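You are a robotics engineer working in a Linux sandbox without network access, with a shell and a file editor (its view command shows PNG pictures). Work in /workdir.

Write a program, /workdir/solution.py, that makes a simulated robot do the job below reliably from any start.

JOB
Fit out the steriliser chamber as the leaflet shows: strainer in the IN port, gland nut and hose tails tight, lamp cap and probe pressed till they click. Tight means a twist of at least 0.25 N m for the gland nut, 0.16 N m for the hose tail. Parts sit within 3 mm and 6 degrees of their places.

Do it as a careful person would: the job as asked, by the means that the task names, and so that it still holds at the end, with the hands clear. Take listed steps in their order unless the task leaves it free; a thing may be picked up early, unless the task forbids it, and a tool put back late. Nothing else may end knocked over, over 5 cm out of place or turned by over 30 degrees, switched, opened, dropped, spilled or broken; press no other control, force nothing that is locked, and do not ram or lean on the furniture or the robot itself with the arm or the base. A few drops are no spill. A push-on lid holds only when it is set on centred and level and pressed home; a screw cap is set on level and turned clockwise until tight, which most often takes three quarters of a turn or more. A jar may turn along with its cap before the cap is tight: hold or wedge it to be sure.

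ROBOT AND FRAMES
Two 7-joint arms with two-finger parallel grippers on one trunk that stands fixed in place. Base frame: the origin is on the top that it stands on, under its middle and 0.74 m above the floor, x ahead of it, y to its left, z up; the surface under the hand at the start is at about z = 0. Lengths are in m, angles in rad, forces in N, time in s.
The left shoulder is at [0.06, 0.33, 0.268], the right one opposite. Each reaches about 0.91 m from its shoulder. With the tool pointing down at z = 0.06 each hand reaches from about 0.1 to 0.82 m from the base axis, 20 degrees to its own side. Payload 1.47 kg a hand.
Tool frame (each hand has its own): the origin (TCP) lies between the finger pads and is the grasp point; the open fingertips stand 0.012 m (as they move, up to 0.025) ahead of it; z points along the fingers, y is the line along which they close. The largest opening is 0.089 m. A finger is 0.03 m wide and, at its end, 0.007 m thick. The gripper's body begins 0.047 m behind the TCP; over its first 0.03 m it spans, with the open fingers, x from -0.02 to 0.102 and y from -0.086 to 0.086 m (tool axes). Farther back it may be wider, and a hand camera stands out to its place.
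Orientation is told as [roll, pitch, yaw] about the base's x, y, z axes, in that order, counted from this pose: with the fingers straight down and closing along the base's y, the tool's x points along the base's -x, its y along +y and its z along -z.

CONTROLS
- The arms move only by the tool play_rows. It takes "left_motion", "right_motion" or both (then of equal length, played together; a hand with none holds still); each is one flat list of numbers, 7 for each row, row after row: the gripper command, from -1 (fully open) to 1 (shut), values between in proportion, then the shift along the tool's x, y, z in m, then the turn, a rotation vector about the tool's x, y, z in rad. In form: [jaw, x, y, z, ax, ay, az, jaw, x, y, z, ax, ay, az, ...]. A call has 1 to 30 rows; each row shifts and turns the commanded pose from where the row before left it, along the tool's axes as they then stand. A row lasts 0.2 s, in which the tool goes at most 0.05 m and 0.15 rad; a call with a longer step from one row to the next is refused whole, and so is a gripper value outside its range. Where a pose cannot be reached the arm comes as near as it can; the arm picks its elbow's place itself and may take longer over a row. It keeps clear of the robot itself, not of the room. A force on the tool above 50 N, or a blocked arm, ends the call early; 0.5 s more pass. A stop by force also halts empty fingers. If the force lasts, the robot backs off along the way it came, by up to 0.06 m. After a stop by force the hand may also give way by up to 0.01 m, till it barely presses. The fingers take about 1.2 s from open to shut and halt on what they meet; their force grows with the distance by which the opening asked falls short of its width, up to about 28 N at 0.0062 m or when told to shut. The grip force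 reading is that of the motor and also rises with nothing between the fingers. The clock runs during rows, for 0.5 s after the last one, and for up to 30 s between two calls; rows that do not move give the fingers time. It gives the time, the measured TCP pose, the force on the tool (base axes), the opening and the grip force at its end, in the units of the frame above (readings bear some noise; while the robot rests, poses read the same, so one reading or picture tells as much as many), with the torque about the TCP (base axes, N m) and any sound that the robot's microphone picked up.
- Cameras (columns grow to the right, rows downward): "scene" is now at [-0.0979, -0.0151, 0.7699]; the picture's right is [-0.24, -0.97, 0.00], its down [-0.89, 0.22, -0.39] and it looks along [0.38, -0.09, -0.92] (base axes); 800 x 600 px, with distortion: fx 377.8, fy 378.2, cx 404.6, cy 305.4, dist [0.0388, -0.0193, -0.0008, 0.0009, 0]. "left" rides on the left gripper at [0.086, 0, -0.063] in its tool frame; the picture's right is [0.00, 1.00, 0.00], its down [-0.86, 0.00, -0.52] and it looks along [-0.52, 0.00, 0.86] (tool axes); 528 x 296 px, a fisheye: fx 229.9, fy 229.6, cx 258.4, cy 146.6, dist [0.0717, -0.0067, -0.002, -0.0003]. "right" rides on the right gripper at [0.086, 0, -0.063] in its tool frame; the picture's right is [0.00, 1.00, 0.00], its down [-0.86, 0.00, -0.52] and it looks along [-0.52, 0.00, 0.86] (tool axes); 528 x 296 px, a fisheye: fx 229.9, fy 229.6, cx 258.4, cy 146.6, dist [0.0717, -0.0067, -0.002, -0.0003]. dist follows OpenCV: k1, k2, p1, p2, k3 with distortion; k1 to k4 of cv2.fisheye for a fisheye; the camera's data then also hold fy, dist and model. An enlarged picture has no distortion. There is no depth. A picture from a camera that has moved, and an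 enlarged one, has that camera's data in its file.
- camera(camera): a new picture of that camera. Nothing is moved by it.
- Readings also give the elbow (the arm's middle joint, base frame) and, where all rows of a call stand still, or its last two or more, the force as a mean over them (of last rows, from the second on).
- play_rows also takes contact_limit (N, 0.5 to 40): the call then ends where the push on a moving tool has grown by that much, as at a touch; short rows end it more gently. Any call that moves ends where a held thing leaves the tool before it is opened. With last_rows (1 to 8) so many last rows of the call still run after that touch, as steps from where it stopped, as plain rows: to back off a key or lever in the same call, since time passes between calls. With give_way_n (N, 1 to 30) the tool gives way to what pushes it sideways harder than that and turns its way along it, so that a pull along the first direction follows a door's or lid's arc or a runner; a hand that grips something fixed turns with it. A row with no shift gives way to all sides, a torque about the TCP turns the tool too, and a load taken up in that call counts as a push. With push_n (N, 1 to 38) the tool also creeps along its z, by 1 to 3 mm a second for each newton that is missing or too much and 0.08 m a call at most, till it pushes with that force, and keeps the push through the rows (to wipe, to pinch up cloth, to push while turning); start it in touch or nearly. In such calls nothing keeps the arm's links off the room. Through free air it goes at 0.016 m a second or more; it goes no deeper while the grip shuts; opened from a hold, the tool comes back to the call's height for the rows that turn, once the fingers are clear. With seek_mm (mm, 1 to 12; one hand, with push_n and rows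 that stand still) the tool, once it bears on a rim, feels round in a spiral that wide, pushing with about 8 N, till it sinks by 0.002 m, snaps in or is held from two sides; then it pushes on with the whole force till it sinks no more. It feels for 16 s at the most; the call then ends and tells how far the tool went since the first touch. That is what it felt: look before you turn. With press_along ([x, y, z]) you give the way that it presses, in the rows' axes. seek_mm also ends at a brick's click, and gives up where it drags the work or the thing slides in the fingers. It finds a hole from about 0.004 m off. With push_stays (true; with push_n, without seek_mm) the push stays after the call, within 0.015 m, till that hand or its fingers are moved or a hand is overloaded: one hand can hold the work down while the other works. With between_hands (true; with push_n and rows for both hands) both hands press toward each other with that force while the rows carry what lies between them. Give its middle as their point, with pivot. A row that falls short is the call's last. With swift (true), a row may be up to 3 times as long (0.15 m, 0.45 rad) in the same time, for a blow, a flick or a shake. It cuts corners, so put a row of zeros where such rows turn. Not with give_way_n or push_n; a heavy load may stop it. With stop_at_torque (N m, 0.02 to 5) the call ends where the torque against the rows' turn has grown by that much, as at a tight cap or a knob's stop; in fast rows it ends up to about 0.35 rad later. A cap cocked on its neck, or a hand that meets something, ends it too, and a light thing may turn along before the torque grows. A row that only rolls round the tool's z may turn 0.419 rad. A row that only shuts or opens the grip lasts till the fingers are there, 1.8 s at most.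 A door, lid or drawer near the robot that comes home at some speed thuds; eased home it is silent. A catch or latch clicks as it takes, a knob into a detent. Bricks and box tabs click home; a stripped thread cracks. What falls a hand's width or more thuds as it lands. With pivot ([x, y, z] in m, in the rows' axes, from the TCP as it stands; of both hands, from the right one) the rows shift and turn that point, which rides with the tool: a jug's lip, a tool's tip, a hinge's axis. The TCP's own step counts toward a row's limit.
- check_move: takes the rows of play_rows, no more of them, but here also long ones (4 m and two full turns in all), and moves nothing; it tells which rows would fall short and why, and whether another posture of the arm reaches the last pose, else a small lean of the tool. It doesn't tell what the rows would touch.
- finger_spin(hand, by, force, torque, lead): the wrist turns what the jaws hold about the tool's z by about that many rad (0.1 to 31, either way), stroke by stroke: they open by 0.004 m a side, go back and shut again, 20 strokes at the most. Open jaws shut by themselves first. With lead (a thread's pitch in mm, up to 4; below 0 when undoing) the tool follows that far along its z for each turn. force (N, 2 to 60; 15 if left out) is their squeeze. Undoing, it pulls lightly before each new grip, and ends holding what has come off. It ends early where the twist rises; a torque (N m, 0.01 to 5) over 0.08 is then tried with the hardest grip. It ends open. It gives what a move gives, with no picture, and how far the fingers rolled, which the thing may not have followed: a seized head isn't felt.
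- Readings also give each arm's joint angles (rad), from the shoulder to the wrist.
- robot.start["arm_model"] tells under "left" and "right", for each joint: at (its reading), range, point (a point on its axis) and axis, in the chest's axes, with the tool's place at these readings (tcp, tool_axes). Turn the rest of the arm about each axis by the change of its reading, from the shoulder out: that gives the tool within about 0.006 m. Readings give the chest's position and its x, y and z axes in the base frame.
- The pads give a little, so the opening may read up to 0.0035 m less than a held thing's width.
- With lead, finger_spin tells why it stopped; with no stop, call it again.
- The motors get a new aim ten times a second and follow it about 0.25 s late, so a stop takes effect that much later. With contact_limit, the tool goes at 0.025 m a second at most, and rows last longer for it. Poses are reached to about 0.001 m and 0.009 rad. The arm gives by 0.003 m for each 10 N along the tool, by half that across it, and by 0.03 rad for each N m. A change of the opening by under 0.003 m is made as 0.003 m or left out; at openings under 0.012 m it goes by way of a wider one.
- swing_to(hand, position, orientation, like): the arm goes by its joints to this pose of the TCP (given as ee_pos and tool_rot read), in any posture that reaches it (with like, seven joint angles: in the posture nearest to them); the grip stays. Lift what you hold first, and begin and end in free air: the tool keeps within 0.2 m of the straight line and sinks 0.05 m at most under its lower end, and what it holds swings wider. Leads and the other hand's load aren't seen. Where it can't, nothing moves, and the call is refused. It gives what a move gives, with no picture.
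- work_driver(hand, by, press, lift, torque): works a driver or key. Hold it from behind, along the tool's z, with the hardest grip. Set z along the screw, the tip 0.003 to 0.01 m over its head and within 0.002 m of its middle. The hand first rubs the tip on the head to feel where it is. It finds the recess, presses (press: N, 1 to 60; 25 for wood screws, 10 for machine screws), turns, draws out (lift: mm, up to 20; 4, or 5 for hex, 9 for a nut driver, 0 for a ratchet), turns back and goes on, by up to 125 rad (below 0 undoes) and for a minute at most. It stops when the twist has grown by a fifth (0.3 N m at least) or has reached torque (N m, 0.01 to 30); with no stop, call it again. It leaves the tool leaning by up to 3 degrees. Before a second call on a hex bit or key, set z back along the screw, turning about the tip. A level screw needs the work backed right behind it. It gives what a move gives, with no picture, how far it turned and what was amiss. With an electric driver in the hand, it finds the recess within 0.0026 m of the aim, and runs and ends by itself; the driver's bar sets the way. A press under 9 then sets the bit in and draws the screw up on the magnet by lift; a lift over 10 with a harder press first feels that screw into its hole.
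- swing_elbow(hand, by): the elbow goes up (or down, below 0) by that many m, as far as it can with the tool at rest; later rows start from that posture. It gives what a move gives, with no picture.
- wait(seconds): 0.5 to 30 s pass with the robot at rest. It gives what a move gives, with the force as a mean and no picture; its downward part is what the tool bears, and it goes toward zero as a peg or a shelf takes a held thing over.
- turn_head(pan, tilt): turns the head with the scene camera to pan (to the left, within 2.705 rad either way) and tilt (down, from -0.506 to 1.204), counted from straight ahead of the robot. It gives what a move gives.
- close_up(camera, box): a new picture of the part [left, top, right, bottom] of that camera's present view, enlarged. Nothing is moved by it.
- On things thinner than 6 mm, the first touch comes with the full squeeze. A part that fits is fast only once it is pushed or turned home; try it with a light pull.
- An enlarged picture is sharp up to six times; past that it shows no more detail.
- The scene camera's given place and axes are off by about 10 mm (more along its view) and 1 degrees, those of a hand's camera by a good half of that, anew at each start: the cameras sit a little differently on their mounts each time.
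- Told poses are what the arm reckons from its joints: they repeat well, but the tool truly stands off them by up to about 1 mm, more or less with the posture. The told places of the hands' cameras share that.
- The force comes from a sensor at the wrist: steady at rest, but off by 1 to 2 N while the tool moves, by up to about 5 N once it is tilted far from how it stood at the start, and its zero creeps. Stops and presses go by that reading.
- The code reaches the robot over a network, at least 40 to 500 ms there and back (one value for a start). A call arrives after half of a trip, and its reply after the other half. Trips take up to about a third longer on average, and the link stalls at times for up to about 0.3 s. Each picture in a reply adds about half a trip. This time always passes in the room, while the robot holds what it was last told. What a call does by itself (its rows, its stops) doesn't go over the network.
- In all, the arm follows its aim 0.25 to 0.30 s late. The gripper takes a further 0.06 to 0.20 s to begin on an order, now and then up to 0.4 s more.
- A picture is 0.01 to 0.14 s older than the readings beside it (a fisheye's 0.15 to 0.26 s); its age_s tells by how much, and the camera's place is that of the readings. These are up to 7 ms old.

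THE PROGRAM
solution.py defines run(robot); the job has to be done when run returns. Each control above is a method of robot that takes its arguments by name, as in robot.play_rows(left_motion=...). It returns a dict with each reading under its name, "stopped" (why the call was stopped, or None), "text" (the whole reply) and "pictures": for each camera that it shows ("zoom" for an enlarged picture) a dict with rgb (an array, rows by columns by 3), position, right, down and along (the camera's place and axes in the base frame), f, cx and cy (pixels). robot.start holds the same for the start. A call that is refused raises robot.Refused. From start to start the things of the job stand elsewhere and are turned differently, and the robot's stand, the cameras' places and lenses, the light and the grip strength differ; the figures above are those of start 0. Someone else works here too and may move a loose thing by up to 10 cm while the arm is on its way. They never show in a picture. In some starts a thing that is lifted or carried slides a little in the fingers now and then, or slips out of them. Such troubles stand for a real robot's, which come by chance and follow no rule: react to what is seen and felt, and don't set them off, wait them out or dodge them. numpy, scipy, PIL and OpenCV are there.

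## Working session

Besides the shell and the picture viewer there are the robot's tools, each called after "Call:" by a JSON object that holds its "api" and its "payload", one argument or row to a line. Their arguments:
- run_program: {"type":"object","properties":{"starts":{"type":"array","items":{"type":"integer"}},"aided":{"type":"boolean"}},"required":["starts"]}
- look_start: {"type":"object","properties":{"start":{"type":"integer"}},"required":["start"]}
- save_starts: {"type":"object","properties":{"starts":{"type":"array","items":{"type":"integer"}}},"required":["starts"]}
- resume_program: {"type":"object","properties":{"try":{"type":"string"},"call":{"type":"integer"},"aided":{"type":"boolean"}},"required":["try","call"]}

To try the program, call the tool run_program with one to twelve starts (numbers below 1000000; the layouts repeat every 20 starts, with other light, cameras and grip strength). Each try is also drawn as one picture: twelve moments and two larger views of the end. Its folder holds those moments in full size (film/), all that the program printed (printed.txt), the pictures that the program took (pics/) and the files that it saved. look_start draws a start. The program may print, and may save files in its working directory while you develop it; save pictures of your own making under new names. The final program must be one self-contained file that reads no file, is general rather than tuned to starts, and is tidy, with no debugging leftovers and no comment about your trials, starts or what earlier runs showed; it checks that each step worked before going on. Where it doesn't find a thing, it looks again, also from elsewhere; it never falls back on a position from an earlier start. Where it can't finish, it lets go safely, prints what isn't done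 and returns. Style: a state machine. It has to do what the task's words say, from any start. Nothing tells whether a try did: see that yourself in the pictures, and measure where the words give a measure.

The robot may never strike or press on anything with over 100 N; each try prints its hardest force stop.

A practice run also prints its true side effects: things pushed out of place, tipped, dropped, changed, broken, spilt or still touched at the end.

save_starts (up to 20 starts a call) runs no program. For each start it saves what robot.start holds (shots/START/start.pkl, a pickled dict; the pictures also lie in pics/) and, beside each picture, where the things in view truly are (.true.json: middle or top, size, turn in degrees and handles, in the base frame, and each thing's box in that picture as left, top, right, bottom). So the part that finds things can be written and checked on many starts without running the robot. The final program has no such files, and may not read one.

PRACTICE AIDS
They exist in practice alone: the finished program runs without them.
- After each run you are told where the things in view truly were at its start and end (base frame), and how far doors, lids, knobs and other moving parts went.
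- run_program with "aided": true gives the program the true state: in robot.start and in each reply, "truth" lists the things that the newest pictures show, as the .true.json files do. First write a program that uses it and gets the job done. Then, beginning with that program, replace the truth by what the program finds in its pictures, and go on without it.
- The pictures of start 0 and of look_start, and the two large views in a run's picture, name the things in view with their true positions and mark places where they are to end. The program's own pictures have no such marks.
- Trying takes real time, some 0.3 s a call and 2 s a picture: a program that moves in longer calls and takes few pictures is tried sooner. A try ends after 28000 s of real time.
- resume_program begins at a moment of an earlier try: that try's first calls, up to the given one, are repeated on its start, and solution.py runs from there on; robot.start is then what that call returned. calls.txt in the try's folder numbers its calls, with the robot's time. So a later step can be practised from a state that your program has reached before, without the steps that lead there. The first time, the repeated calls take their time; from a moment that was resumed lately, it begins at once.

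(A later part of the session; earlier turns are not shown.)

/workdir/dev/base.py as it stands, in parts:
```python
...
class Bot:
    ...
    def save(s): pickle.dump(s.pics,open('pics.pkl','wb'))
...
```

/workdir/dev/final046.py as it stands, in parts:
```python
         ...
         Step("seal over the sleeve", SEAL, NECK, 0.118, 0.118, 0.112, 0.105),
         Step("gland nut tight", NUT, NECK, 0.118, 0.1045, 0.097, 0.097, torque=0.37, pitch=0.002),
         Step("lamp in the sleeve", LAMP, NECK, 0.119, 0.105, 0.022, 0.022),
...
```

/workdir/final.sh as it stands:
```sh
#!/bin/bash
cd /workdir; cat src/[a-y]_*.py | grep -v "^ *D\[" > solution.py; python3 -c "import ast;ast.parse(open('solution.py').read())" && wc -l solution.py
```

```bash
cd /workdir; ./final.sh; cut -c1-200 runs/048_start45/printed.txt | head -75
```

```text
2483 solution.py
['stopped', 'text', 'every row is in reach', 'truth', 'pictures'] every row is in reach
-81.0
shut 349.4 yaw -2.641 T [-0.02, -0.06, -0.25] w 0.0492 27.7 None None
back 351.9 yaw -2.187 T [-0.02, -0.07, -0.03] w 0.0492 27.7 None None
-55.0
open 353.6 yaw -2.187 T [-0.01, -0.07, -0.01] w 0.0584 0.0 None None
shut 355.7 yaw -2.187 T [-0.01, -0.06, -0.01] w 0.0492 27.4 None None
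-55.0
step 0 357.1 yaw -2.204 T [-0.01, -0.07, 0.03] w 0.0492 27.4 None None
   waits [0.01, 0.02, 0.0, 0.0, -0.01] -2.204 nut -56.0
step 1 364.9 yaw -2.225 T [-0.01, -0.07, 0.03] w 0.0492 27.2 None None
   waits [0.04, 0.03, 0.03, 0.02, 0.01] -2.225 nut -57.0
step 2 372.8 yaw -2.244 T [-0.03, -0.04, 0.04] w 0.0492 27.1 None None
   waits [0.02, 0.01, 0.01, 0.01, 0.0] -2.246 nut -58.0
step 3 380.4 yaw -2.265 T [-0.02, -0.06, 0.04] w 0.0492 27.6 None None
   waits [0.03, 0.03, 0.03, 0.02, 0.02] -2.265 nut -59.0
step 4 388.1 yaw -2.286 T [0.01, -0.04, 0.04] w 0.0492 27.1 None None
   waits [0.02, 0.01, 0.02, 0.01, -0.01] -2.286 nut -61.0
step 5 395.7 yaw -2.306 T [-0.01, -0.05, 0.03] w 0.0492 27.3 None None
   waits [0.03, 0.02, 0.03, 0.02, 0.02] -2.306 nut -62.0
step 6 403.4 yaw -2.327 T [0.02, -0.03, 0.04] w 0.0492 27.0 None None
   waits [0.03, 0.02, 0.03, 0.02, 0.02] -2.327 nut -63.0
step 7 411.1 yaw -2.346 T [-0.03, -0.02, 0.04] w 0.0492 26.5 None None
   waits [0.01, 0.0, 0.0, 0.01, -0.01] -2.347 nut -64.0
step 8 418.7 yaw -2.367 T [-0.04, -0.07, 0.03] w 0.0492 26.8 None None
   waits [0.02, 0.01, 0.02, 0.01, 0.02] -2.367 nut -65.0
step 9 426.6 yaw -2.388 T [-0.01, -0.08, 0.02] w 0.0492 27.4 None None
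   waits [0.02, 0.0, -0.01, -0.01, -0.02] -2.388 nut -66.0
step 10 434.4 yaw -2.407 T [0.01, -0.06, 0.03] w 0.0492 26.7 None None
   waits [0.01, 0.0, 0.01, -0.01, 0.01] -2.407 nut -67.0
step 11 442.0 yaw -2.428 T [0.01, -0.06, 0.03] w 0.0492 27.3 None None
   waits [0.0, 0.01, 0.0, 0.01, 0.0] -2.428 nut -69.0
step 12 449.8 yaw -2.445 T [0.02, -0.04, 0.01] w 0.0492 27.0 None None
   waits [0.03, 0.01, 0.0, 0.01, 0.0] -2.445 nut -69.0
step 13 457.6 yaw -2.465 T [-0.01, -0.06, 0.04] w 0.0492 27.0 None None
   waits [0.02, 0.01, 0.02, 0.01, 0.01] -2.466 nut -71.0
step 14 465.2 yaw -2.487 T [0.01, -0.04, 0.0] w 0.0492 27.0 None None
   waits [0.0, 0.0, -0.03, -0.01, -0.01] -2.487 nut -72.0
step 15 472.9 yaw -2.508 T [0.04, -0.04, 0.02] w 0.0492 26.5 None None
   waits [0.01, 0.02, 0.0, 0.01, 0.01] -2.511 nut -73.0
step 16 480.7 yaw -2.527 T [0.05, -0.09, 0.03] w 0.0492 26.9 None None
   waits [-0.01, 0.02, -0.02, 0.0, -0.01] -2.529 nut -74.0
step 17 488.3 yaw -2.545 T [0.06, -0.03, 0.03] w 0.0492 27.3 None None
   waits [-0.04, 0.03, -0.04, -0.04, -0.04] -2.545 nut -75.0
step 18 496.0 yaw -2.567 T [-0.04, -0.11, 0.11] w 0.0488 27.1 None None
   waits [-0.01, -0.09, 0.06, -0.08, 0.01] -2.571 nut -75.0
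step 19 503.6 yaw -2.59 T [0.34, 0.25, 0.0] w 0.0488 26.7 None None
   waits [-0.08, -0.01, -0.06, -0.06, -0.05] -2.588 nut -75.0
step 20 511.4 yaw -2.606 T [-0.09, -0.25, 0.13] w 0.0484 25.6 None None
   waits [0.1, 0.11, 0.09, -0.04, 0.09] -2.606 nut -76.0
step 21 519.3 yaw -2.632 T [-0.49, -0.48, -0.02] w 0.0484 25.4 None None
   waits [-0.09, 0.01, 0.09, 0.08, -0.15] -2.632 nut -77.0
step 22 526.9 yaw -2.648 T [-0.03, -0.07, 0.15] w 0.0484 25.5 None None
   waits [-0.23, -0.13, -0.1, -0.09, 0.19] -2.65 nut -77.0
step 23 534.5 yaw -2.667 T [-0.55, -0.52, -0.05] w 0.0484 25.6 None None
   waits [0.19, 0.21, -0.06, 0.21, 0.07] -2.671 nut -78.0
step 24 542.2 yaw -2.683 T [-0.19, -0.26, -0.12] w 0.0484 25.4 None None
   waits [-0.19, 0.24, 0.23, 0.22, -0.23] -2.691 nut -79.0
step 25 549.9 yaw -2.704 T [-0.61, -0.45, -0.03] w 0.0484 25.5 None None
   waits [0.17, -0.19, -0.11, 0.23, 0.25] -2.707 nut -80.0
step 26 557.5 yaw -2.721 T [-0.1, -0.22, 0.12] w 0.0484 25.9 None None
   waits [0.36, -0.24, -0.24, 0.35, -0.22] -2.73 nut -81.0
step 27 565.2 yaw -2.74 T [0.68, 0.18, 0.51] w 0.0484 25.4 None None
   waits [0.25, -0.2, 0.32, 0.31, -0.2] -2.749 nut -82.0
step 28 572.9 yaw -2.758 T [0.17, -0.07, 0.35] w 0.0484 26.0 None None
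   waits [-0.04, 0.36, -0.16, 0.25, 0.25] -2.768 nut -83.0
step 29 580.6 yaw -2.779 T [0.68, 0.11, 0.71] w 0.0484 25.9 None None
   waits [0.48, 0.51, 0.42, 0.48, -0.17] -2.791 nut -84.0
step 30 588.3 yaw -2.794 T [0.29, -0.03, 0.65] w 0.0484 26.6 None None
   waits [0.55, 0.53, -0.04, 0.49, 0.52] -2.805 nut -84.0
step 31 596.0 yaw -2.812 T [0.72, 0.03, 0.77] w 0.0484 25.9 None None
   waits [0.58, 0.41, 0.4, -0.02, 0.11] -2.822 nut -85.0
open 604.1 yaw -2.833 T [0.06, -0.07, 0.0] w 0.0576 0.0 None None
-85.0
shut 606.6 yaw -2.827 T [0.18, -0.07, 0.04] w 0.0488 27.0 None None
```

```bash
cd /workdir; ls runs/046_start68/pics | grep -v json | tr '\n' ' ' | cut -c1-900; echo; ls runs/046_start71/pics | grep -v json | tr '\n' ' ' | cut -c1-900; echo; cat runs/046_start68/printed.txt; cat runs/046_start71/printed.txt
```

```text
000_left.png 000_right.png 000_scene.png 008_scene.png 015_zoom.png 016_zoom.png 021_zoom.png 022_zoom.png 030_zoom.png 031_zoom.png 036_zoom.png 037_zoom.png 041_zoom.png 042_scene.png 047_scene.png 048_zoom.png 049_zoom.png 050_zoom.png 051_zoom.png 052_zoom.png 053_zoom.png 054_zoom.png 055_zoom.png 056_zoom.png 057_zoom.png 058_zoom.png 059_zoom.png 064_zoom.png 074_zoom.png 084_zoom.png 091_zoom.png 112_zoom.png 125_zoom.png 132_zoom.png 144_zoom.png 149_zoom.png 166_zoom.png 176_zoom.png 235_zoom.png 241_zoom.png 250_zoom.png 259_zoom.png 266_zoom.png 274_zoom.png 282_zoom.png 294_zoom.png 300_zoom.png 308_zoom.png 316_zoom.png 322_zoom.png 329_scene.png 330_zoom.png 331_zoom.png 332_zoom.png 333_zoom.png 334_zoom.png 335_zoom.png 336_zoom.png 337_zoom.png 338_zoom.png 339_zoom.png 340_zoom.png 341_zoom.png 346_zoom.png 360_zoom.png 374_zoom.png 383_zoom.png 450_zoom.png 456_zoom.p

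000_left.png 000_right.png 000_scene.png 006_scene.png 013_zoom.png 014_zoom.png 019_zoom.png 020_zoom.png 028_zoom.png 029_zoom.png 034_zoom.png 035_zoom.png 039_zoom.png 040_scene.png 045_scene.png 046_zoom.png 047_zoom.png 048_zoom.png 049_zoom.png 050_zoom.png 051_zoom.png 052_zoom.png 053_zoom.png 054_zoom.png 055_zoom.png 056_zoom.png 057_zoom.png 061_zoom.png 066_zoom.png 077_zoom.png 086_zoom.png 092_zoom.png 102_scene.png 103_zoom.png 104_zoom.png 105_zoom.png 106_zoom.png 107_zoom.png 108_zoom.png 109_zoom.png 110_zoom.png 111_zoom.png 112_zoom.png 113_zoom.png 114_zoom.png 118_zoom.png 123_zoom.png 144_zoom.png 156_zoom.png 163_zoom.png 174_zoom.png 179_zoom.png 196_zoom.png 205_zoom.png 261_zoom.png 266_zoom.png 273_zoom.png 282_zoom.png 286_zoom.png 295_zoom.png 303_zoom.png 318_zoom.png 325_zoom.png 332_zoom.png 339_zoom.png 344_zoom.png 361_zoom.png 377_zoom.png 386_zoom.p

The gland nut bears a twist of 0.42 N m.
TAKE: the hose tail is not where it was
The hose tail bears a twist of 0.27 N m.
The hose tail bears a twist of 0.28 N m.
The chamber is fitted out.
TAKE: the right hand fell short of the sleeve seal
The gland nut bears a twist of 0.38 N m.
The hose tail bears a twist of 0.23 N m.
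The hose tail bears a twist of 0.25 N m.
The chamber is fitted out.
```

```bash
cd /workdir; python3 - <<'EOF'
from PIL import Image
fs=['runs/046_start68/pics/%s_zoom.png'%n for n in ('132','149','176')]+['runs/046_start71/pics/%s_zoom.png'%n for n in ('163','179','205')]
W=Image.new('RGB',(1350,900))
for i,f in enumerate(fs):
    im=Image.open(f).convert('RGB'); im.thumbnail((450,450)); W.paste(im,((i%3)*450,(i//3)*450))
W.save('/tmp/seal.png')
EOF
```

```text
(no output)
```

View /tmp/seal.png

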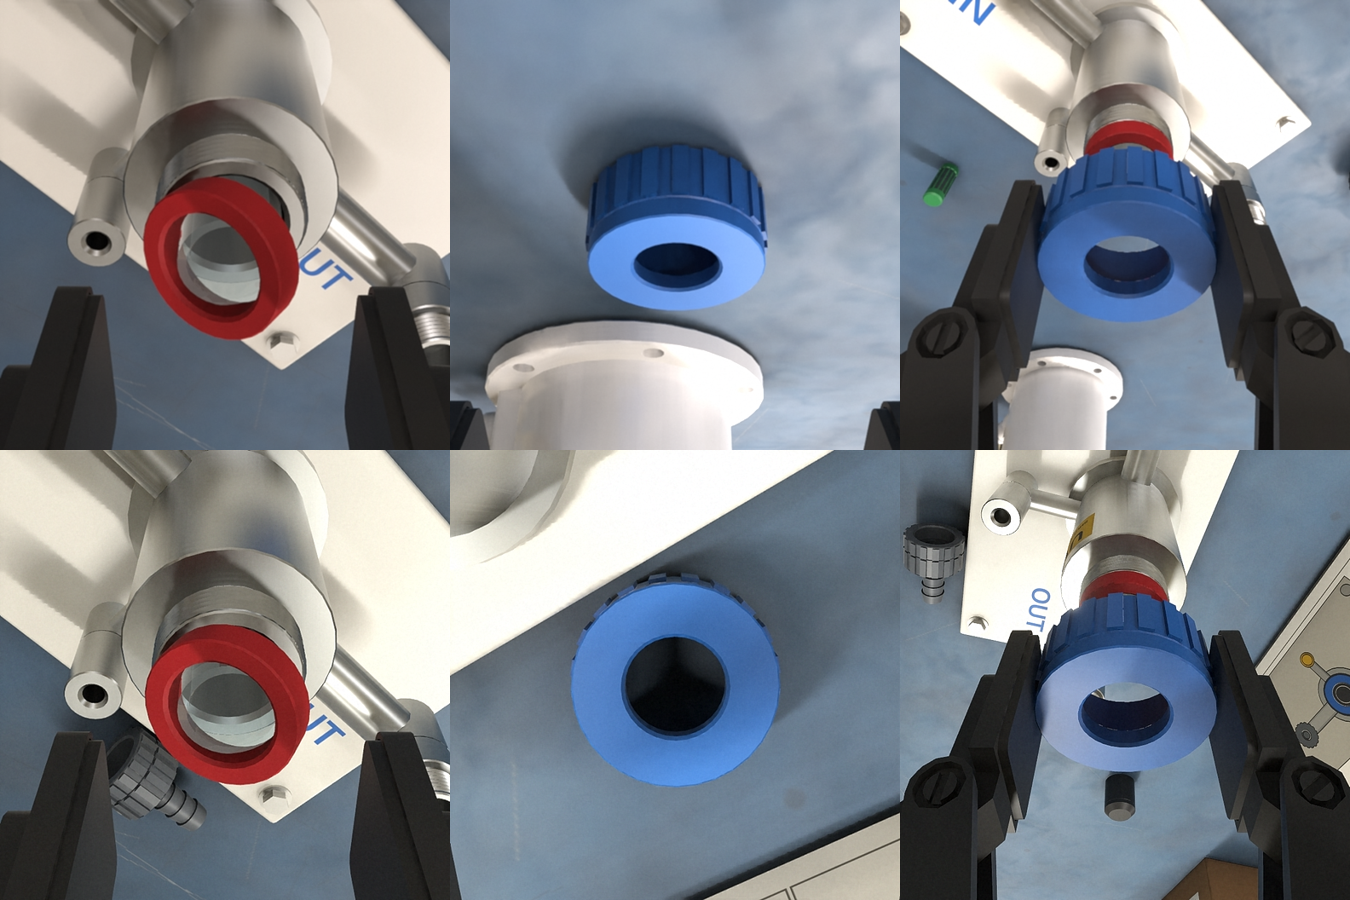

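```bash
cd /workdir; python3 - <<'EOF'
from PIL import Image
fs=['runs/046_start68/pics/144_zoom.png','runs/046_start71/pics/174_zoom.png']
W=Image.new('RGB',(900,450))
for i,f in enumerate(fs):
    im=Image.open(f).convert('RGB'); im.thumbnail((450,450)); W.paste(im,(i*450,0))
W.save('/tmp/seal.png')
EOF
sed -i 's/torque=0.37, pitch=0.002/torque=0.42, pitch=0.002/' src/d_models.py; ./final.sh; diff solution.py dev/final046.py; cat src/j_scout.py
```

```text
2483 solution.py
471c471
<          Step("gland nut tight", NUT, NECK, 0.118, 0.1045, 0.097, 0.097, torque=0.42, pitch=0.002),
---
>          Step("gland nut tight", NUT, NECK, 0.118, 0.1045, 0.097, 0.097, torque=0.37, pitch=0.002),


# ---------------------------------------------------------------- finding things on the table

CELL = 0.003
TABLE_X, TABLE_Y = np.arange(-0.09, 0.7, CELL), np.arange(-0.75, 0.55, CELL)
HALF_TURN = np.arange(0, np.pi, 0.07)
TABLE = grid(TABLE_X, TABLE_Y, [0.0])
COARSE, COARSE_SHAPE = grid(TABLE_X[::3], TABLE_Y[::3], [0.0]), (len(TABLE_X[::3]), -1)


def peaks(view, image, height, size, count):
    """Places on the table over which an image of the view is strongest, in patches of about that size."""
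    chart = view.at(image, TABLE + UP * height).reshape(len(TABLE_X), -1)
    chart = ndimage.gaussian_filter(chart, size / 3 / CELL)
    tops = np.flatnonzero((chart == ndimage.maximum_filter(chart, int(size / CELL) | 1)) & (chart > 0.06))
    return TABLE[tops[np.argsort(-chart.flat[tops])[:count]]]


def patches(view, colour, height, size, count):
    """The places where most of a colour shows that is not part of some known thing."""
    known = cv2.dilate(view.covered(view.blockers), np.ones((15, 15)))
    return peaks(view, view.likeness(colour) * (1 - known), height, size, count)


def find_standing(view, solids, places, yaws, reach, step, colour=None):
    """A large thing that stands within reach of one of the places; returns its pose and how well it is seen there."""
    frames = [standing([*place[:2], yaw]) for place in places for yaw in yaws]
    if not frames:
        return None, 0.0
    core = 0.1 * solids[0].frame[:3, 3] + 0.9 * solids[0].skin(0.03)
    lacking = colour and np.minimum(1 - view.likeness(colour), 1 - np.float32(0.6) * view.covered(view.blockers))

    def tint(trials):
        """The share of the thing that has its colour, or may have it where it cannot be seen."""
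        if not colour:
            return np.ones(len(trials))
        pixels = view.project(apply(trials, core))
        return 1 - np.where(view.shows(pixels), sample(lacking, pixels), 0.4).mean(-1)

    for halves in (reach, (0.04, 0.04)):
        found = sweep(view, solids, frames, spread_over(*halves, 0, step=step), step, 2.5 * step, tint)[0]
        values, _ = refine([(view, solids, lambda v: inverse(view.frame) @ standing(v))], [*found[:2, 3], yaw_of(found)],
                           vec(0.02, 0.02, 0.1), [2 * step, step, 0.003], 0.005)
        frames = [standing(values)]
    found, relative = frames[0], inverse(view.frame) @ frames[0]
    return found, Outline(view, solids, relative, 0.005).agreement(relative[None], 0.002)[0] * tint(found[None])[0]


class Scout:
    """Finds the things on the table, with the scene camera and, where that is not enough, with the hands' cameras."""

    def __init__(self, world, eyes):
        self.world, self.rig, self.eyes = world, world.rig, eyes

    def clear_the_view(self):
        for arm in self.rig.arms:
            self.world.park(arm)
        return [solid for arm in self.rig.arms for solid in self.world.arm_solids(arm, arm.joints)[:4]]

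    def look_round(self):
        """A first look, which is exact enough to move the arms over the table."""
        world, rig = self.world, self.rig
        world.scenery = [box((0, 900), (-700, 600), (0, 150)), box((450, 900), (-500, 400), (0, 275))]
        self.clear_the_view()
        for pan in (0.0, -0.25, 0.25):
            rig.call("turn_head", pan=pan, tilt=1.1)
            view = rig.look()
            world.leaflet, leaflet = find_standing(view, LEAFLET, [(0.6, -0.05)], np.arange(-7, 8) * 0.04, (0.2, 0.33), 0.006)
            world.chamber, chamber = find_standing(view.behind(placed(LEAFLET, world.leaflet)), CHAMBER, [(0.32, -0.03)],
                                                   np.arange(-3, 4) * 0.06, (0.17, 0.3), 0.005)
            if min(leaflet, chamber) > RECOGNISED:
                rig.calibration.white = white_of(view, world.chamber)
                self.find_carton(view)
                self.find_block([view.behind(world.upright_things())])
                world.scenery += [box((0, 900), (-700, 600), (0, 50))]
                if world.block is not None:
                    world.scenery += placed([box((-110, 110), (-35, 35), (0, 130))], world.block)
                return
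        raise Setback("the chamber and its leaflet are not to be seen")

    def calibrate(self):
        """Finds how the scene camera sits, from the chamber whose place the hands have measured."""
        chamber = self.world.chamber
        self.rig.calibration = Calibration()
        view = self.rig.look(chamber[:3, 3] + UP * 0.04, 0.15)
        found = sweep(view, CHAMBER, [chamber], spread_over(0.054, 0.054, 0, step=0.003), 0.003, 0.004)[0]
        values, _ = refine([(view, CHAMBER, lambda v: inverse(view.told @ nudge(v)) @ chamber)],
                           np.r_[(chamber - found)[:3, 3] @ view.frame[:3, :3], 0, 0, 0], np.repeat([0.012, 0.017], 3),
                           [0.005, 0.003, 0.002, 0.001], prior=np.zeros(6))
        view.frame = view.told @ nudge(values)
        self.rig.calibration = Calibration(nudge(values), white_of(view, chamber))
        leaflet = self.world.leaflet
        self.world.leaflet, _ = find_standing(self.rig.look(), LEAFLET, [leaflet[:2, 3]],
                                              yaw_of(leaflet) + np.arange(-2, 3) * 0.03, (0.06, 0.06), 0.004)

    def find_carton(self, view):
        view = view.behind(placed(LEAFLET, self.world.leaflet))
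        carton, score = find_standing(view, CARTON, patches(view, BROWN, 0.08, 0.15, 2), HALF_TURN, (0.06, 0.06), 0.006, BROWN)
        self.world.scenery = placed(CARTON, carton) if score > RECOGNISED else []

    def find_block(self, views):
        """Goes through the views until one of them clearly shows the wooden block."""
        best = RECOGNISED
        for view in filter(None, views):
            block, score = find_standing(view, BLOCK, patches(view, WOOD, 0.028, 0.1, 3), HALF_TURN, (0.07, 0.07), 0.005, WOOD)
            if score > best:
                self.world.block, best = block, score
            if best > CERTAIN:
                return

    def holes_for(self, kind):
        """The places in the block where such a part may stand."""
        if not kind.hole or self.world.block is None:
            return []
        return apply(self.world.block, np.array([[kind.hole, 0, 0.006], [-kind.hole, 0, 0.006]]))

    def sight(self, view, kinds):
        """All that looks like one of these kinds of part in an enlarged picture."""
        world, edges = self.world, view.tensor()[..., 0]
        busy = np.minimum(3 * cv2.GaussianBlur(edges / (edges + 4), (0, 0), 4), 1) * (1 - view.covered(view.blockers))
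        sightings = []
        for kind in kinds:
            for spot in self.holes_for(kind):
                if view.visible(spot[None] + UP * kind.height)[0]:
                    sightings.append(recognise(view.behind(placed(BLOCK, world.block)), kind, [kind.resting(spot)], 0.008))
            if not kind.hole or kind in world.dropped:
                for spot in peaks(view, view.likeness(kind.colour) * busy, kind.radius, kind.width, 4):
                    spot[2] = world.floor(spot)
                    frames = kind.rests(spot)
                    if kind.hole:
                        frames = [world.propped(kind, frame) for frame in kind.rests(spot, [LEVEL])]
                    sightings.append(recognise(view, kind, frames, 0.01 + kind.height / 4))
        view.filtered.clear()
        fixed = world.upright_things()
        return [sighting for sighting in sightings if sighting.score > 0.6 * RECOGNISED
                and nearest(apply(sighting.frame, sighting.kind.core)[None], fixed)[0] > -0.004]

    @staticmethod
    def assign(sightings, parts):
        """Gives each part the best sighting of its kind, and no place to two parts."""
        chosen = {}
        for sighting in sorted(sightings, key=lambda sighting: -sighting.score):
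            waiting = [part for part in parts if part.kind is sighting.kind and part not in chosen]
            if waiting and not any(length((sighting.middle - other.middle)[:2]) < 0.7 * (sighting.kind.radius + other.kind.radius)
                                   for other in chosen.values()):
                chosen[waiting[0]] = sighting
        for part in parts:
            part.frame = chosen[part].frame if part in chosen else None
        return chosen

    def overview(self):
        """Enlarged pictures of the whole table from the scene camera and from the parked hands.

        On the way it finds the carton and the block, from above if need be."""
        world, rig = self.world, self.rig
        arms = self.clear_the_view()
        for arm in rig.arms:
            arm.grip(FULL_OPENING)
        whole = rig.look()
        self.find_carton(whole)
        fixed = world.upright_things()
        whole = whole.behind(arms + fixed)
        views = [rig.look(spot, 0.19).behind(arms + fixed) for spot in grid([0.12, 0.42], [-0.5, -0.23, 0.04, 0.31], [0.0])]
        views += [arm.look(vec(x, 0.5 * arm.chain.side, 0), 0.15).behind(fixed) for arm in rig.arms for x in (0.07, 0.28)]
        self.find_block(itertools.chain([whole], views[-4:], map(self.look_over, patches(whole, WOOD, 0.028, 0.1, 2))))
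        return views

    def look_over(self, spot):
        """A picture of a spot from a hand above it, as steeply as can be, or None."""
        spot, fixed = vec(*spot[:2], self.world.floor(spot) + 0.008), self.world.upright_things()
        for tilt in (-0.3, 0.0, 0.3):
            options = [(reach, arm) for arm in self.rig.arms
                       if (reach := self.eyes.vantage(arm, spot, SPINS[::2], [tilt], 0.32, fixed))]
            for reach, arm in sorted(options, key=lambda option: option[0].cost):
                try:
                    self.world.park(self.rig.other(arm))
                    self.world.travel(arm, reach.tool, reach.joints)
                    return arm.look(spot, 0.11).behind(fixed)
                except Unreachable:
                    continue
        return None

    def chart(self, views):
        """Notes where something else than the mat shows; returns how much each place calls for a closer look."""
        seen, bare = np.zeros((2, len(COARSE)), bool)
        solids = self.world.things()
        for view in views:
            visible = view.behind(solids).visible(COARSE)
            seen |= visible
            bare |= visible & (view.at(view.likeness(MAT), COARSE) > 0.3)
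            view.filtered.clear()
        foreign = ndimage.binary_opening((seen & ~bare).reshape(COARSE_SHAPE), np.ones((2, 2))).ravel()
        self.world.foreign = COARSE[foreign]
        free = np.min([solid.distance(COARSE + UP * 0.015) for solid in solids], 0) > 0
        within = (np.abs(COARSE[:, 0] - 0.28) < 0.3) & (np.abs(COARSE[:, 1] + 0.1) < 0.55) & (COARSE[:, 0] < self.reach_x())
        likely = 1 + sum(10 * np.exp(-(length((COARSE - place)[:, :2]) / 0.12) ** 2) for place in self.world.dropped.values())
        return np.where(seen, 0.01, 1.0) * free * within * ~foreign * likely

    def reach_x(self):
        """Nothing lies behind the leaflet."""
        across = (COARSE - self.world.leaflet[:3, 3]) @ self.world.leaflet[:3, 1]
        return np.where(np.abs(across) < 0.25, self.world.leaflet[0, 3] - 0.09, np.inf)

    def find_parts(self, needed):
        """Finds all loose parts, and searches on for the needed one; tells whether that one was found.

        Doubtful sightings get a closer look, and so do the block's holes if their parts are not seen."""
        parts = [part for part in self.world.parts if not part.fitted]
        kinds = list(dict.fromkeys(part.kind for part in parts))
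        views = self.overview()
        sightings = [sighting for view in views for sighting in self.sight(view, kinds)]
        sightings += [Sighting(0.0, kind, kind.resting(spot)) for kind in kinds for spot in self.holes_for(kind)]
        chosen = self.assign(sightings, parts)
        calling = self.chart(views)
        for looks in range(20):
            doubtful = [sighting for sighting in chosen.values() if sighting.score < CERTAIN and not sighting.close]
            if doubtful:
                spot = doubtful[0].middle
            elif len(chosen) < len(parts) and (needed not in chosen or looks < 5):
                spot = COARSE[(ndimage.gaussian_filter(calling.reshape(COARSE_SHAPE), 4).ravel() * calling ** 0.5).argmax()]
            else:
                break
            view, apart = self.look_over(spot), length((COARSE - spot)[:, :2])
            calling[(apart < 0.03) | (apart < 0.1) & (view.visible(COARSE + UP * 0.015) if view else True)] *= 0.005
            if self.world.block is None:
                self.find_block([view])
            closer = self.sight(view, kinds) if view else doubtful[:1]
            for sighting in closer:
                sighting.close = True
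            sightings = [sighting for sighting in sightings if not doubtful or length(sighting.middle - spot) > 0.03]
            sightings += [sighting for sighting in closer if sighting.score > RECOGNISED]
            chosen = self.assign(sightings, parts)
        return needed in chosen
```

View /tmp/seal.png

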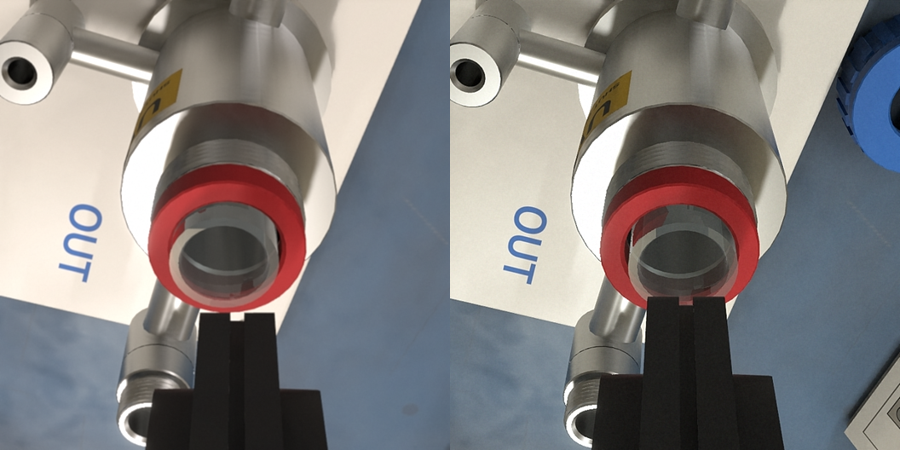

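Call:
{"api": "run_program", "payload": {
  "starts": [100,84,85,87,89,92,93,96,90,82,86,94]
}}

```text
start 100: the program ran to its end; ended at 1338 s after 600 calls; force stops 0; side effects: none; picture: runs/049_start100/film.png
truly, at the start (base frame, m): quartz sleeve middle [0.315, 0.234, 0.056], turned -81.0 degrees; sleeve seal middle [0.164, 0.012, 0.004], turned -90.0 degrees; purple lamp middle [0.324, 0.18, 0.065], turned -81.0 degrees; inlet strainer middle [0.093, 0.019, 0.016], turned 146.0 degrees; gland nut middle [0.183, -0.458, 0.011], turned 147.0 degrees; lamp cap middle [0.29, -0.334, 0.016], turned 112.0 degrees; hose tail middle [0.334, -0.213, 0.016], turned -102.0 degrees; hose tail middle [0.192, -0.082, 0.016], turned -137.0 degrees; temperature probe middle [0.417, 0.341, 0.01], turned 9.0 degrees; leaflet middle [0.536, -0.012, 0.133], turned -90.0 degrees; lamp block middle [0.327, 0.16, 0.014], turned -81.0 degrees
truly, at the end (base frame, m): quartz sleeve middle [0.319, -0.07, 0.068], turned -156.0 degrees; sleeve seal middle [0.32, -0.07, 0.109], turned -97.0 degrees; purple lamp middle [0.319, -0.07, 0.081], turned -81.0 degrees; inlet strainer middle [0.32, 0.01, 0.05], turned 85.0 degrees; gland nut middle [0.32, -0.07, 0.108], turned -66.0 degrees; lamp cap middle [0.32, -0.07, 0.134], turned -158.0 degrees; hose tail middle [0.32, 0.01, 0.071], turned 113.0 degrees; hose tail middle [0.32, -0.15, 0.105], turned 36.0 degrees; temperature probe middle [0.262, -0.07, 0.057], turned 126.0 degrees; parts box middle [0.58, -0.53, 0.058], turned -96.0 degrees
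The gland nut bears a twist of 0.38 N m.
The hose tail bears a twist of 0.26 N m.
TAKE: the hose tail is not where it was
The hose tail bears a twist of 0.24 N m.
The chamber is fitted out.

start 84: the program ran to its end; ended at 1110 s after 595 calls; force stops 0; side effects: none; picture: runs/049_start84/film.png
truly, at the start (base frame, m): quartz sleeve middle [0.36, 0.215, 0.056], turned -90.0 degrees; sleeve seal middle [0.244, -0.139, 0.004], turned -137.0 degrees; purple lamp middle [0.36, 0.16, 0.065], turned -90.0 degrees; inlet strainer middle [0.281, 0.196, 0.016], turned 111.0 degrees; gland nut middle [0.263, -0.339, 0.011], turned -161.0 degrees; lamp cap middle [0.189, -0.394, 0.016], turned -172.0 degrees; hose tail middle [0.411, -0.368, 0.016], turned 131.0 degrees; hose tail middle [0.44, -0.077, 0.016], turned 77.0 degrees; temperature probe middle [0.191, 0.074, 0.01], turned 149.0 degrees; lamp block middle [0.36, 0.14, 0.014], turned -90.0 degrees; leaflet middle [0.595, -0.043, 0.133], turned -93.0 degrees; parts box middle [0.63, -0.58, 0.058], turned -96.0 degrees; thread tape middle [0.62, 0.33, 0.008], turned -90.0 degrees
truly, at the end (base frame, m): quartz sleeve middle [0.37, -0.12, 0.068], turned -75.0 degrees; sleeve seal middle [0.37, -0.12, 0.109], turned -135.0 degrees; purple lamp middle [0.369, -0.121, 0.081], turned -150.0 degrees; inlet strainer middle [0.37, -0.04, 0.05], turned 121.0 degrees; gland nut middle [0.37, -0.12, 0.108], turned -149.0 degrees; lamp cap middle [0.37, -0.12, 0.134], turned -156.0 degrees; hose tail middle [0.37, -0.04, 0.071], turned -99.0 degrees; hose tail middle [0.37, -0.2, 0.105], turned -95.0 degrees; temperature probe middle [0.312, -0.12, 0.057], turned 150.0 degrees
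TAKE: the right hand stopped in row 6 (right hand): the held thing left the tool; the commanded pose is now the measured one
The gland nut bears a twist of 0.36 N m.
The hose tail bears a twist of 0.26 N m.
TAKE: the right hand stopped in row 5 (right hand): the held thing left the tool; the commanded pose is now the measured one
The hose tail bears a twist of 0.26 N m.
The chamber is fitted out.

start 85: the program ran to its end; ended at 950 s after 491 calls; force stops 0; side effects: none; picture: runs/049_start85/film.png
truly, at the start (base frame, m): quartz sleeve middle [0.194, 0.188, 0.056], turned -55.0 degrees; sleeve seal middle [0.334, -0.496, 0.004], turned 28.0 degrees; purple lamp middle [0.225, 0.143, 0.065], turned -55.0 degrees; inlet strainer middle [0.166, -0.022, 0.016], turned 2.0 degrees; gland nut middle [0.332, -0.324, 0.011], turned -142.0 degrees; lamp cap middle [0.172, -0.518, 0.016], turned -30.0 degrees; hose tail middle [0.181, -0.452, 0.016], turned 56.0 degrees; hose tail middle [0.212, -0.332, 0.016], turned -39.0 degrees; temperature probe middle [0.354, 0.036, 0.01], turned -104.0 degrees; lamp block middle [0.237, 0.127, 0.014], turned -55.0 degrees; leaflet middle [0.555, -0.24, 0.133], turned -93.0 degrees; thread tape middle [0.57, 0.28, 0.008], turned -90.0 degrees
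truly, at the end (base frame, m): quartz sleeve middle [0.32, -0.17, 0.068], turned 4.0 degrees; sleeve seal middle [0.32, -0.17, 0.109], turned 94.0 degrees; purple lamp middle [0.319, -0.17, 0.081], turned -55.0 degrees; inlet strainer middle [0.32, -0.09, 0.05], turned -26.0 degrees; gland nut middle [0.32, -0.17, 0.108], turned -142.0 degrees; lamp cap middle [0.32, -0.17, 0.134], turned 90.0 degrees; hose tail middle [0.32, -0.09, 0.071], turned -136.0 degrees; hose tail middle [0.32, -0.25, 0.105], turned 125.0 degrees; temperature probe middle [0.262, -0.17, 0.057], turned 150.0 degrees; parts box middle [0.58, -0.63, 0.058], turned -96.0 degrees
The gland nut bears a twist of 0.42 N m.
The hose tail bears a twist of 0.24 N m.
The hose tail bears a twist of 0.26 N m.
The chamber is fitted out.

start 87: the program ran to its end; ended at 1082 s after 533 calls; force stops 0; side effects: none; picture: runs/049_start87/film.png
truly, at the start (base frame, m): quartz sleeve middle [0.213, 0.226, 0.056], turned -114.0 degrees; sleeve seal middle [0.172, -0.288, 0.004], turned -62.0 degrees; purple lamp middle [0.191, 0.176, 0.065], turned -114.0 degrees; inlet strainer middle [0.383, 0.079, 0.016], turned 64.0 degrees; gland nut middle [0.321, -0.513, 0.011], turned 24.0 degrees; lamp cap middle [0.118, -0.43, 0.016], turned 34.0 degrees; hose tail middle [0.271, -0.257, 0.016], turned -173.0 degrees; hose tail middle [0.163, -0.16, 0.016], turned -85.0 degrees; temperature probe middle [0.338, 0.264, 0.01], turned -82.0 degrees; leaflet middle [0.531, -0.084, 0.133], turned -98.0 degrees; lamp block middle [0.183, 0.157, 0.014], turned -114.0 degrees
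truly, at the end (base frame, m): quartz sleeve middle [0.32, -0.069, 0.068], turned -98.0 degrees; sleeve seal middle [0.32, -0.07, 0.109], turned -39.0 degrees; purple lamp middle [0.319, -0.07, 0.081], turned -69.0 degrees; inlet strainer middle [0.32, 0.01, 0.05], turned 58.0 degrees; gland nut middle [0.32, -0.07, 0.108], turned 31.0 degrees; lamp cap middle [0.32, -0.07, 0.134], turned 79.0 degrees; hose tail middle [0.32, 0.01, 0.071], turned -108.0 degrees; hose tail middle [0.32, -0.15, 0.105], turned -85.0 degrees; temperature probe middle [0.262, -0.07, 0.057], turned -165.0 degrees; parts box middle [0.58, -0.53, 0.058], turned -96.0 degrees
The gland nut bears a twist of 0.43 N m.
The hose tail bears a twist of 0.27 N m.
The hose tail bears a twist of 0.25 N m.
The chamber is fitted out.

start 89: the program ran to its end; ended at 1070 s after 614 calls; force stops 0; side effects: none; picture: runs/049_start89/film.png
truly, at the start (base frame, m): quartz sleeve middle [0.289, 0.122, 0.056], turned -73.0 degrees; sleeve seal middle [0.513, -0.497, 0.004], turned -111.0 degrees; purple lamp middle [0.306, 0.069, 0.065], turned -73.0 degrees; inlet strainer middle [0.483, 0.014, 0.016], turned 44.0 degrees; gland nut middle [0.408, -0.318, 0.011], turned -38.0 degrees; lamp cap middle [0.347, -0.601, 0.016], turned -106.0 degrees; hose tail middle [0.162, -0.211, 0.016], turned 111.0 degrees; hose tail middle [0.246, -0.327, 0.016], turned 135.0 degrees; temperature probe middle [0.26, -0.121, 0.01], turned 43.0 degrees; leaflet middle [0.615, -0.189, 0.133], turned -87.0 degrees; lamp block middle [0.311, 0.05, 0.014], turned -73.0 degrees
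truly, at the end (base frame, m): quartz sleeve middle [0.369, -0.17, 0.068], turned -88.0 degrees; sleeve seal middle [0.37, -0.17, 0.109], turned -88.0 degrees; purple lamp middle [0.369, -0.171, 0.081], turned -88.0 degrees; inlet strainer middle [0.37, -0.09, 0.05], turned 75.0 degrees; gland nut middle [0.37, -0.17, 0.108], turned -38.0 degrees; lamp cap middle [0.37, -0.17, 0.134], turned -106.0 degrees; hose tail middle [0.37, -0.25, 0.105], turned 120.0 degrees; hose tail middle [0.37, -0.09, 0.071], turned -107.0 degrees; temperature probe middle [0.312, -0.17, 0.057], turned 148.0 degrees
The gland nut bears a twist of 0.38 N m.
The hose tail bears a twist of 0.25 N m.
The hose tail bears a twist of 0.24 N m.
The chamber is fitted out.

start 92: the program ran to its end; ended at 1213 s after 614 calls; force stops 0; side effects: none; picture: runs/049_start92/film.png
truly, at the start (base frame, m): quartz sleeve middle [0.382, 0.191, 0.056], turned -122.0 degrees; sleeve seal middle [0.202, -0.309, 0.004], turned -149.0 degrees; purple lamp middle [0.353, 0.144, 0.065], turned -122.0 degrees; inlet strainer middle [0.51, 0.077, 0.016], turned 27.0 degrees; gland nut middle [0.435, -0.293, 0.011], turned -110.0 degrees; lamp cap middle [0.329, -0.249, 0.016], turned 43.0 degrees; hose tail middle [0.354, -0.582, 0.016], turned -159.0 degrees; hose tail middle [0.136, -0.458, 0.016], turned -156.0 degrees; temperature probe middle [0.162, -0.16, 0.01], turned 158.0 degrees; lamp block middle [0.342, 0.127, 0.014], turned -122.0 degrees; leaflet middle [0.614, -0.184, 0.133], turned -90.0 degrees
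truly, at the end (base frame, m): quartz sleeve middle [0.369, -0.12, 0.068], turned -122.0 degrees; sleeve seal middle [0.369, -0.12, 0.109], turned -44.0 degrees; purple lamp middle [0.369, -0.121, 0.081], turned -135.0 degrees; inlet strainer middle [0.37, -0.04, 0.05], turned 87.0 degrees; gland nut middle [0.37, -0.12, 0.108], turned -67.0 degrees; lamp cap middle [0.37, -0.12, 0.134], turned 43.0 degrees; hose tail middle [0.37, -0.2, 0.105], turned 138.0 degrees; hose tail middle [0.37, -0.04, 0.071], turned 165.0 degrees; temperature probe middle [0.312, -0.12, 0.057], turned -174.0 degrees
TAKE: the sleeve seal is not in the hand
The gland nut bears a twist of 0.38 N m.
TAKE: the right hand stopped in row 5 (right hand): the held thing left the tool; the commanded pose is now the measured one
The hose tail bears a twist of 0.24 N m.
The hose tail bears a twist of 0.23 N m.
The chamber is fitted out.

start 93: the program ran to its end; ended at 1062 s after 544 calls; force stops 0; side effects: none; picture: runs/049_start93/film.png
truly, at the start (base frame, m): quartz sleeve middle [0.267, 0.218, 0.056], turned -94.0 degrees; sleeve seal middle [0.52, -0.35, 0.004], turned 60.0 degrees; purple lamp middle [0.263, 0.163, 0.065], turned -94.0 degrees; inlet strainer middle [0.471, -0.082, 0.016], turned -105.0 degrees; gland nut middle [0.285, -0.411, 0.011], turned 58.0 degrees; lamp cap middle [0.308, -0.338, 0.016], turned -117.0 degrees; hose tail middle [0.206, -0.052, 0.016], turned 49.0 degrees; hose tail middle [0.433, -0.21, 0.016], turned 62.0 degrees; temperature probe middle [0.56, 0.24, 0.01], turned 164.0 degrees; lamp block middle [0.262, 0.143, 0.014], turned -94.0 degrees; leaflet middle [0.594, -0.08, 0.133], turned -89.0 degrees;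 thread tape middle [0.62, 0.38, 0.008], turned -90.0 degrees
truly, at the end (base frame, m): quartz sleeve middle [0.37, -0.071, 0.068], turned -92.0 degrees; sleeve seal middle [0.37, -0.07, 0.109], turned 58.0 degrees; purple lamp middle [0.37, -0.07, 0.081], turned -109.0 degrees; inlet strainer middle [0.37, 0.01, 0.05], turned -90.0 degrees; gland nut middle [0.37, -0.07, 0.108], turned 52.0 degrees; lamp cap middle [0.37, -0.07, 0.134], turned -116.0 degrees; hose tail middle [0.37, -0.15, 0.105], turned 141.0 degrees; hose tail middle [0.37, 0.01, 0.071], turned -81.0 degrees; temperature probe middle [0.312, -0.07, 0.057], turned -179.0 degrees
The gland nut bears a twist of 0.52 N m.
The hose tail bears a twist of 0.24 N m.
The hose tail bears a twist of 0.25 N m.
The chamber is fitted out.

start 96: the program ran to its end; ended at 1426 s after 758 calls; force stops 0; side effects: none; picture: runs/049_start96/film.png
truly, at the start (base frame, m): quartz sleeve middle [0.315, 0.351, 0.056], turned -119.0 degrees; sleeve seal middle [0.162, -0.149, 0.004], turned 4.0 degrees; purple lamp middle [0.288, 0.302, 0.065], turned -119.0 degrees; inlet strainer middle [0.452, 0.238, 0.016], turned -50.0 degrees; gland nut middle [0.173, -0.28, 0.011], turned 115.0 degrees; lamp cap middle [0.429, -0.06, 0.016], turned -109.0 degrees; hose tail middle [0.344, -0.078, 0.016], turned -98.0 degrees; hose tail middle [0.277, -0.193, 0.016], turned -179.0 degrees; temperature probe middle [0.236, 0.04, 0.01], turned -57.0 degrees; lamp block middle [0.279, 0.285, 0.014], turned -119.0 degrees; leaflet middle [0.606, 0.038, 0.133], turned -87.0 degrees
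truly, at the end (base frame, m): quartz sleeve middle [0.369, 0.08, 0.068], turned -119.0 degrees; sleeve seal middle [0.37, 0.08, 0.109], turned 61.0 degrees; purple lamp middle [0.369, 0.079, 0.081], turned -108.0 degrees; inlet strainer middle [0.37, 0.16, 0.05], turned -52.0 degrees; gland nut middle [0.37, 0.08, 0.108], turned 52.0 degrees; lamp cap middle [0.37, 0.08, 0.134], turned -124.0 degrees; hose tail middle [0.37, 0.0, 0.105], turned 110.0 degrees; hose tail middle [0.37, 0.16, 0.071], turned 51.0 degrees; temperature probe middle [0.312, 0.08, 0.057], turned -180.0 degrees
TAKE: the sleeve seal is not in the hand
CHECK: the sleeve seal is not in its place
The gland nut bears a twist of 0.48 N m.
The hose tail bears a twist of 0.26 N m.
The hose tail bears a twist of 0.24 N m.
The chamber is fitted out.

start 90: the program ran to its end; ended at 1179 s after 546 calls; force stops 0; side effects: none; picture: runs/049_start90/film.png
truly, at the start (base frame, m): quartz sleeve middle [0.349, 0.443, 0.056], turned -108.0 degrees; sleeve seal middle [0.442, 0.124, 0.004], turned -141.0 degrees; purple lamp middle [0.333, 0.391, 0.065], turned -108.0 degrees; inlet strainer middle [0.512, 0.267, 0.016], turned -73.0 degrees; gland nut middle [0.121, -0.194, 0.011], turned 34.0 degrees; lamp cap middle [0.242, -0.328, 0.016], turned -47.0 degrees; hose tail middle [0.137, -0.083, 0.016], turned -68.0 degrees; hose tail middle [0.28, -0.08, 0.016], turned -39.0 degrees; temperature probe middle [0.19, 0.101, 0.01], turned -30.0 degrees; leaflet middle [0.59, -0.019, 0.133], turned -89.0 degrees; lamp block middle [0.326, 0.372, 0.014], turned -108.0 degrees; thread tape middle [0.62, 0.53, 0.008], turned -90.0 degrees; pipe tee middle [0.658, 0.625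, 0.013], turned -60.0 degrees
truly, at the end (base frame, m): quartz sleeve middle [0.37, 0.08, 0.068], turned -121.0 degrees; sleeve seal middle [0.37, 0.081, 0.109], turned -170.0 degrees; purple lamp middle [0.369, 0.08, 0.081], turned -122.0 degrees; inlet strainer middle [0.37, 0.16, 0.05], turned -73.0 degrees; gland nut middle [0.37, 0.08, 0.108], turned 25.0 degrees; lamp cap middle [0.37, 0.08, 0.134], turned -44.0 degrees; hose tail middle [0.37, 0.0, 0.105], turned 84.0 degrees; hose tail middle [0.37, 0.16, 0.071], turned -81.0 degrees; temperature probe middle [0.312, 0.08, 0.057], turned 163.0 degrees; lamp block middle [0.326, 0.372, 0.014], turned -108.0 degrees
The gland nut bears a twist of 0.46 N m.
The hose tail bears a twist of 0.24 N m.
The hose tail bears a twist of 0.26 N m.
The chamber is fitted out.

start 82: the program ran to its end; ended at 1099 s after 528 calls; force stops 0; side effects: none; picture: runs/049_start82/film.png
truly, at the start (base frame, m): quartz sleeve middle [0.299, 0.241, 0.056], turned -113.0 degrees; sleeve seal middle [0.092, -0.051, 0.004], turned -86.0 degrees; purple lamp middle [0.277, 0.19, 0.065], turned -113.0 degrees; inlet strainer middle [0.173, 0.113, 0.016], turned -166.0 degrees; gland nut middle [0.261, -0.225, 0.011], turned -98.0 degrees; lamp cap middle [0.168, -0.143, 0.016], turned 165.0 degrees; hose tail middle [0.03, -0.093, 0.016], turned -32.0 degrees; hose tail middle [0.292, -0.332, 0.016], turned -22.0 degrees; temperature probe middle [0.12, 0.121, 0.01], turned -81.0 degrees; leaflet middle [0.469, 0.029, 0.133], turned -87.0 degrees; lamp block middle [0.27, 0.172, 0.014], turned -113.0 degrees; thread tape middle [0.52, 0.38, 0.008], turned -90.0 degrees
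truly, at the end (base frame, m): quartz sleeve middle [0.269, -0.07, 0.068], turned -116.0 degrees; sleeve seal middle [0.27, -0.07, 0.109], turned -56.0 degrees; purple lamp middle [0.269, -0.07, 0.081], turned -98.0 degrees; inlet strainer middle [0.27, 0.01, 0.05], turned 151.0 degrees; gland nut middle [0.27, -0.07, 0.108], turned -113.0 degrees; lamp cap middle [0.27, -0.07, 0.134], turned -28.0 degrees; hose tail middle [0.27, -0.15, 0.105], turned 171.0 degrees; hose tail middle [0.27, 0.01, 0.071], turned -129.0 degrees; temperature probe middle [0.212, -0.07, 0.057], turned 125.0 degrees; parts box middle [0.53, -0.53, 0.058], turned -96.0 degrees
The gland nut bears a twist of 0.36 N m.
The hose tail bears a twist of 0.29 N m.
The hose tail bears a twist of 0.24 N m.
The chamber is fitted out.

start 86: the program ran to its end; ended at 1108 s after 568 calls; force stops 0; side effects: none; picture: runs/049_start86/film.png
truly, at the start (base frame, m): quartz sleeve middle [0.354, 0.326, 0.056], turned -99.0 degrees; sleeve seal middle [0.225, -0.236, 0.004], turned 173.0 degrees; purple lamp middle [0.345, 0.272, 0.065], turned -99.0 degrees; inlet strainer middle [0.32, 0.394, 0.016], turned 119.0 degrees; gland nut middle [0.241, -0.32, 0.011], turned -165.0 degrees; lamp cap middle [0.151, -0.384, 0.016], turned -144.0 degrees; hose tail middle [0.048, -0.139, 0.016], turned 27.0 degrees; hose tail middle [0.406, -0.202, 0.016], turned -78.0 degrees; temperature probe middle [0.21, 0.166, 0.01], turned 114.0 degrees; leaflet middle [0.557, -0.077, 0.133], turned -87.0 degrees; lamp block middle [0.342, 0.252, 0.014], turned -99.0 degrees; thread tape middle [0.57, 0.43, 0.008], turned -90.0 degrees
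truly, at the end (base frame, m): quartz sleeve middle [0.32, -0.021, 0.068], turned 157.0 degrees; sleeve seal middle [0.321, -0.02, 0.109], turned -171.0 degrees; purple lamp middle [0.32, -0.02, 0.081], turned -114.0 degrees; inlet strainer middle [0.32, 0.06, 0.05], turned 136.0 degrees; gland nut middle [0.32, -0.02, 0.108], turned -175.0 degrees; lamp cap middle [0.32, -0.02, 0.134], turned -173.0 degrees; hose tail middle [0.32, -0.1, 0.105], turned 126.0 degrees; hose tail middle [0.32, 0.06, 0.071], turned -103.0 degrees; temperature probe middle [0.262, -0.02, 0.057], turned 72.0 degrees
The gland nut bears a twist of 0.62 N m.
The hose tail bears a twist of 0.26 N m.
The hose tail bears a twist of 0.23 N m.
The chamber is fitted out.

start 94: the program ran to its end; ended at 1137 s after 600 calls; force stops 0; side effects: none; picture: runs/049_start94/film.png
truly, at the start (base frame, m): quartz sleeve middle [0.342, 0.267, 0.056], turned -81.0 degrees; sleeve seal middle [0.206, -0.312, 0.004], turned 164.0 degrees; purple lamp middle [0.351, 0.213, 0.065], turned -81.0 degrees; inlet strainer middle [0.163, 0.21, 0.016], turned 50.0 degrees; gland nut middle [0.156, -0.106, 0.011], turned -87.0 degrees; lamp cap middle [0.375, -0.338, 0.016], turned 154.0 degrees; hose tail middle [0.146, 0.048, 0.016], turned 123.0 degrees; hose tail middle [0.396, -0.098, 0.016], turned -59.0 degrees; temperature probe middle [0.267, 0.102, 0.01], turned 134.0 degrees; leaflet middle [0.545, -0.069, 0.133], turned -91.0 degrees; thread tape middle [0.57, 0.38, 0.008], turned -90.0 degrees; pipe tee middle [0.608, 0.474, 0.013], turned -60.0 degrees; lamp block middle [0.355, 0.193, 0.014], turned -81.0 degrees
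truly, at the end (base frame, m): quartz sleeve middle [0.32, -0.07, 0.068], turned -111.0 degrees; purple lamp middle [0.32, -0.069, 0.081], turned -126.0 degrees; inlet strainer middle [0.32, 0.01, 0.05], turned -69.0 degrees; gland nut middle [0.32, -0.07, 0.108], turned -89.0 degrees; lamp cap middle [0.32, -0.07, 0.134], turned -130.0 degrees; hose tail middle [0.32, -0.15, 0.105], turned 92.0 degrees; hose tail middle [0.32, 0.01, 0.071], turned -34.0 degrees; temperature probe middle [0.262, -0.07, 0.057], turned 152.0 degrees; parts box middle [0.58, -0.53, 0.058], turned -96.0 degrees
The gland nut bears a twist of 0.45 N m.
The hose tail bears a twist of 0.27 N m.
The hose tail bears a twist of 0.23 N m.
The chamber is fitted out.
```

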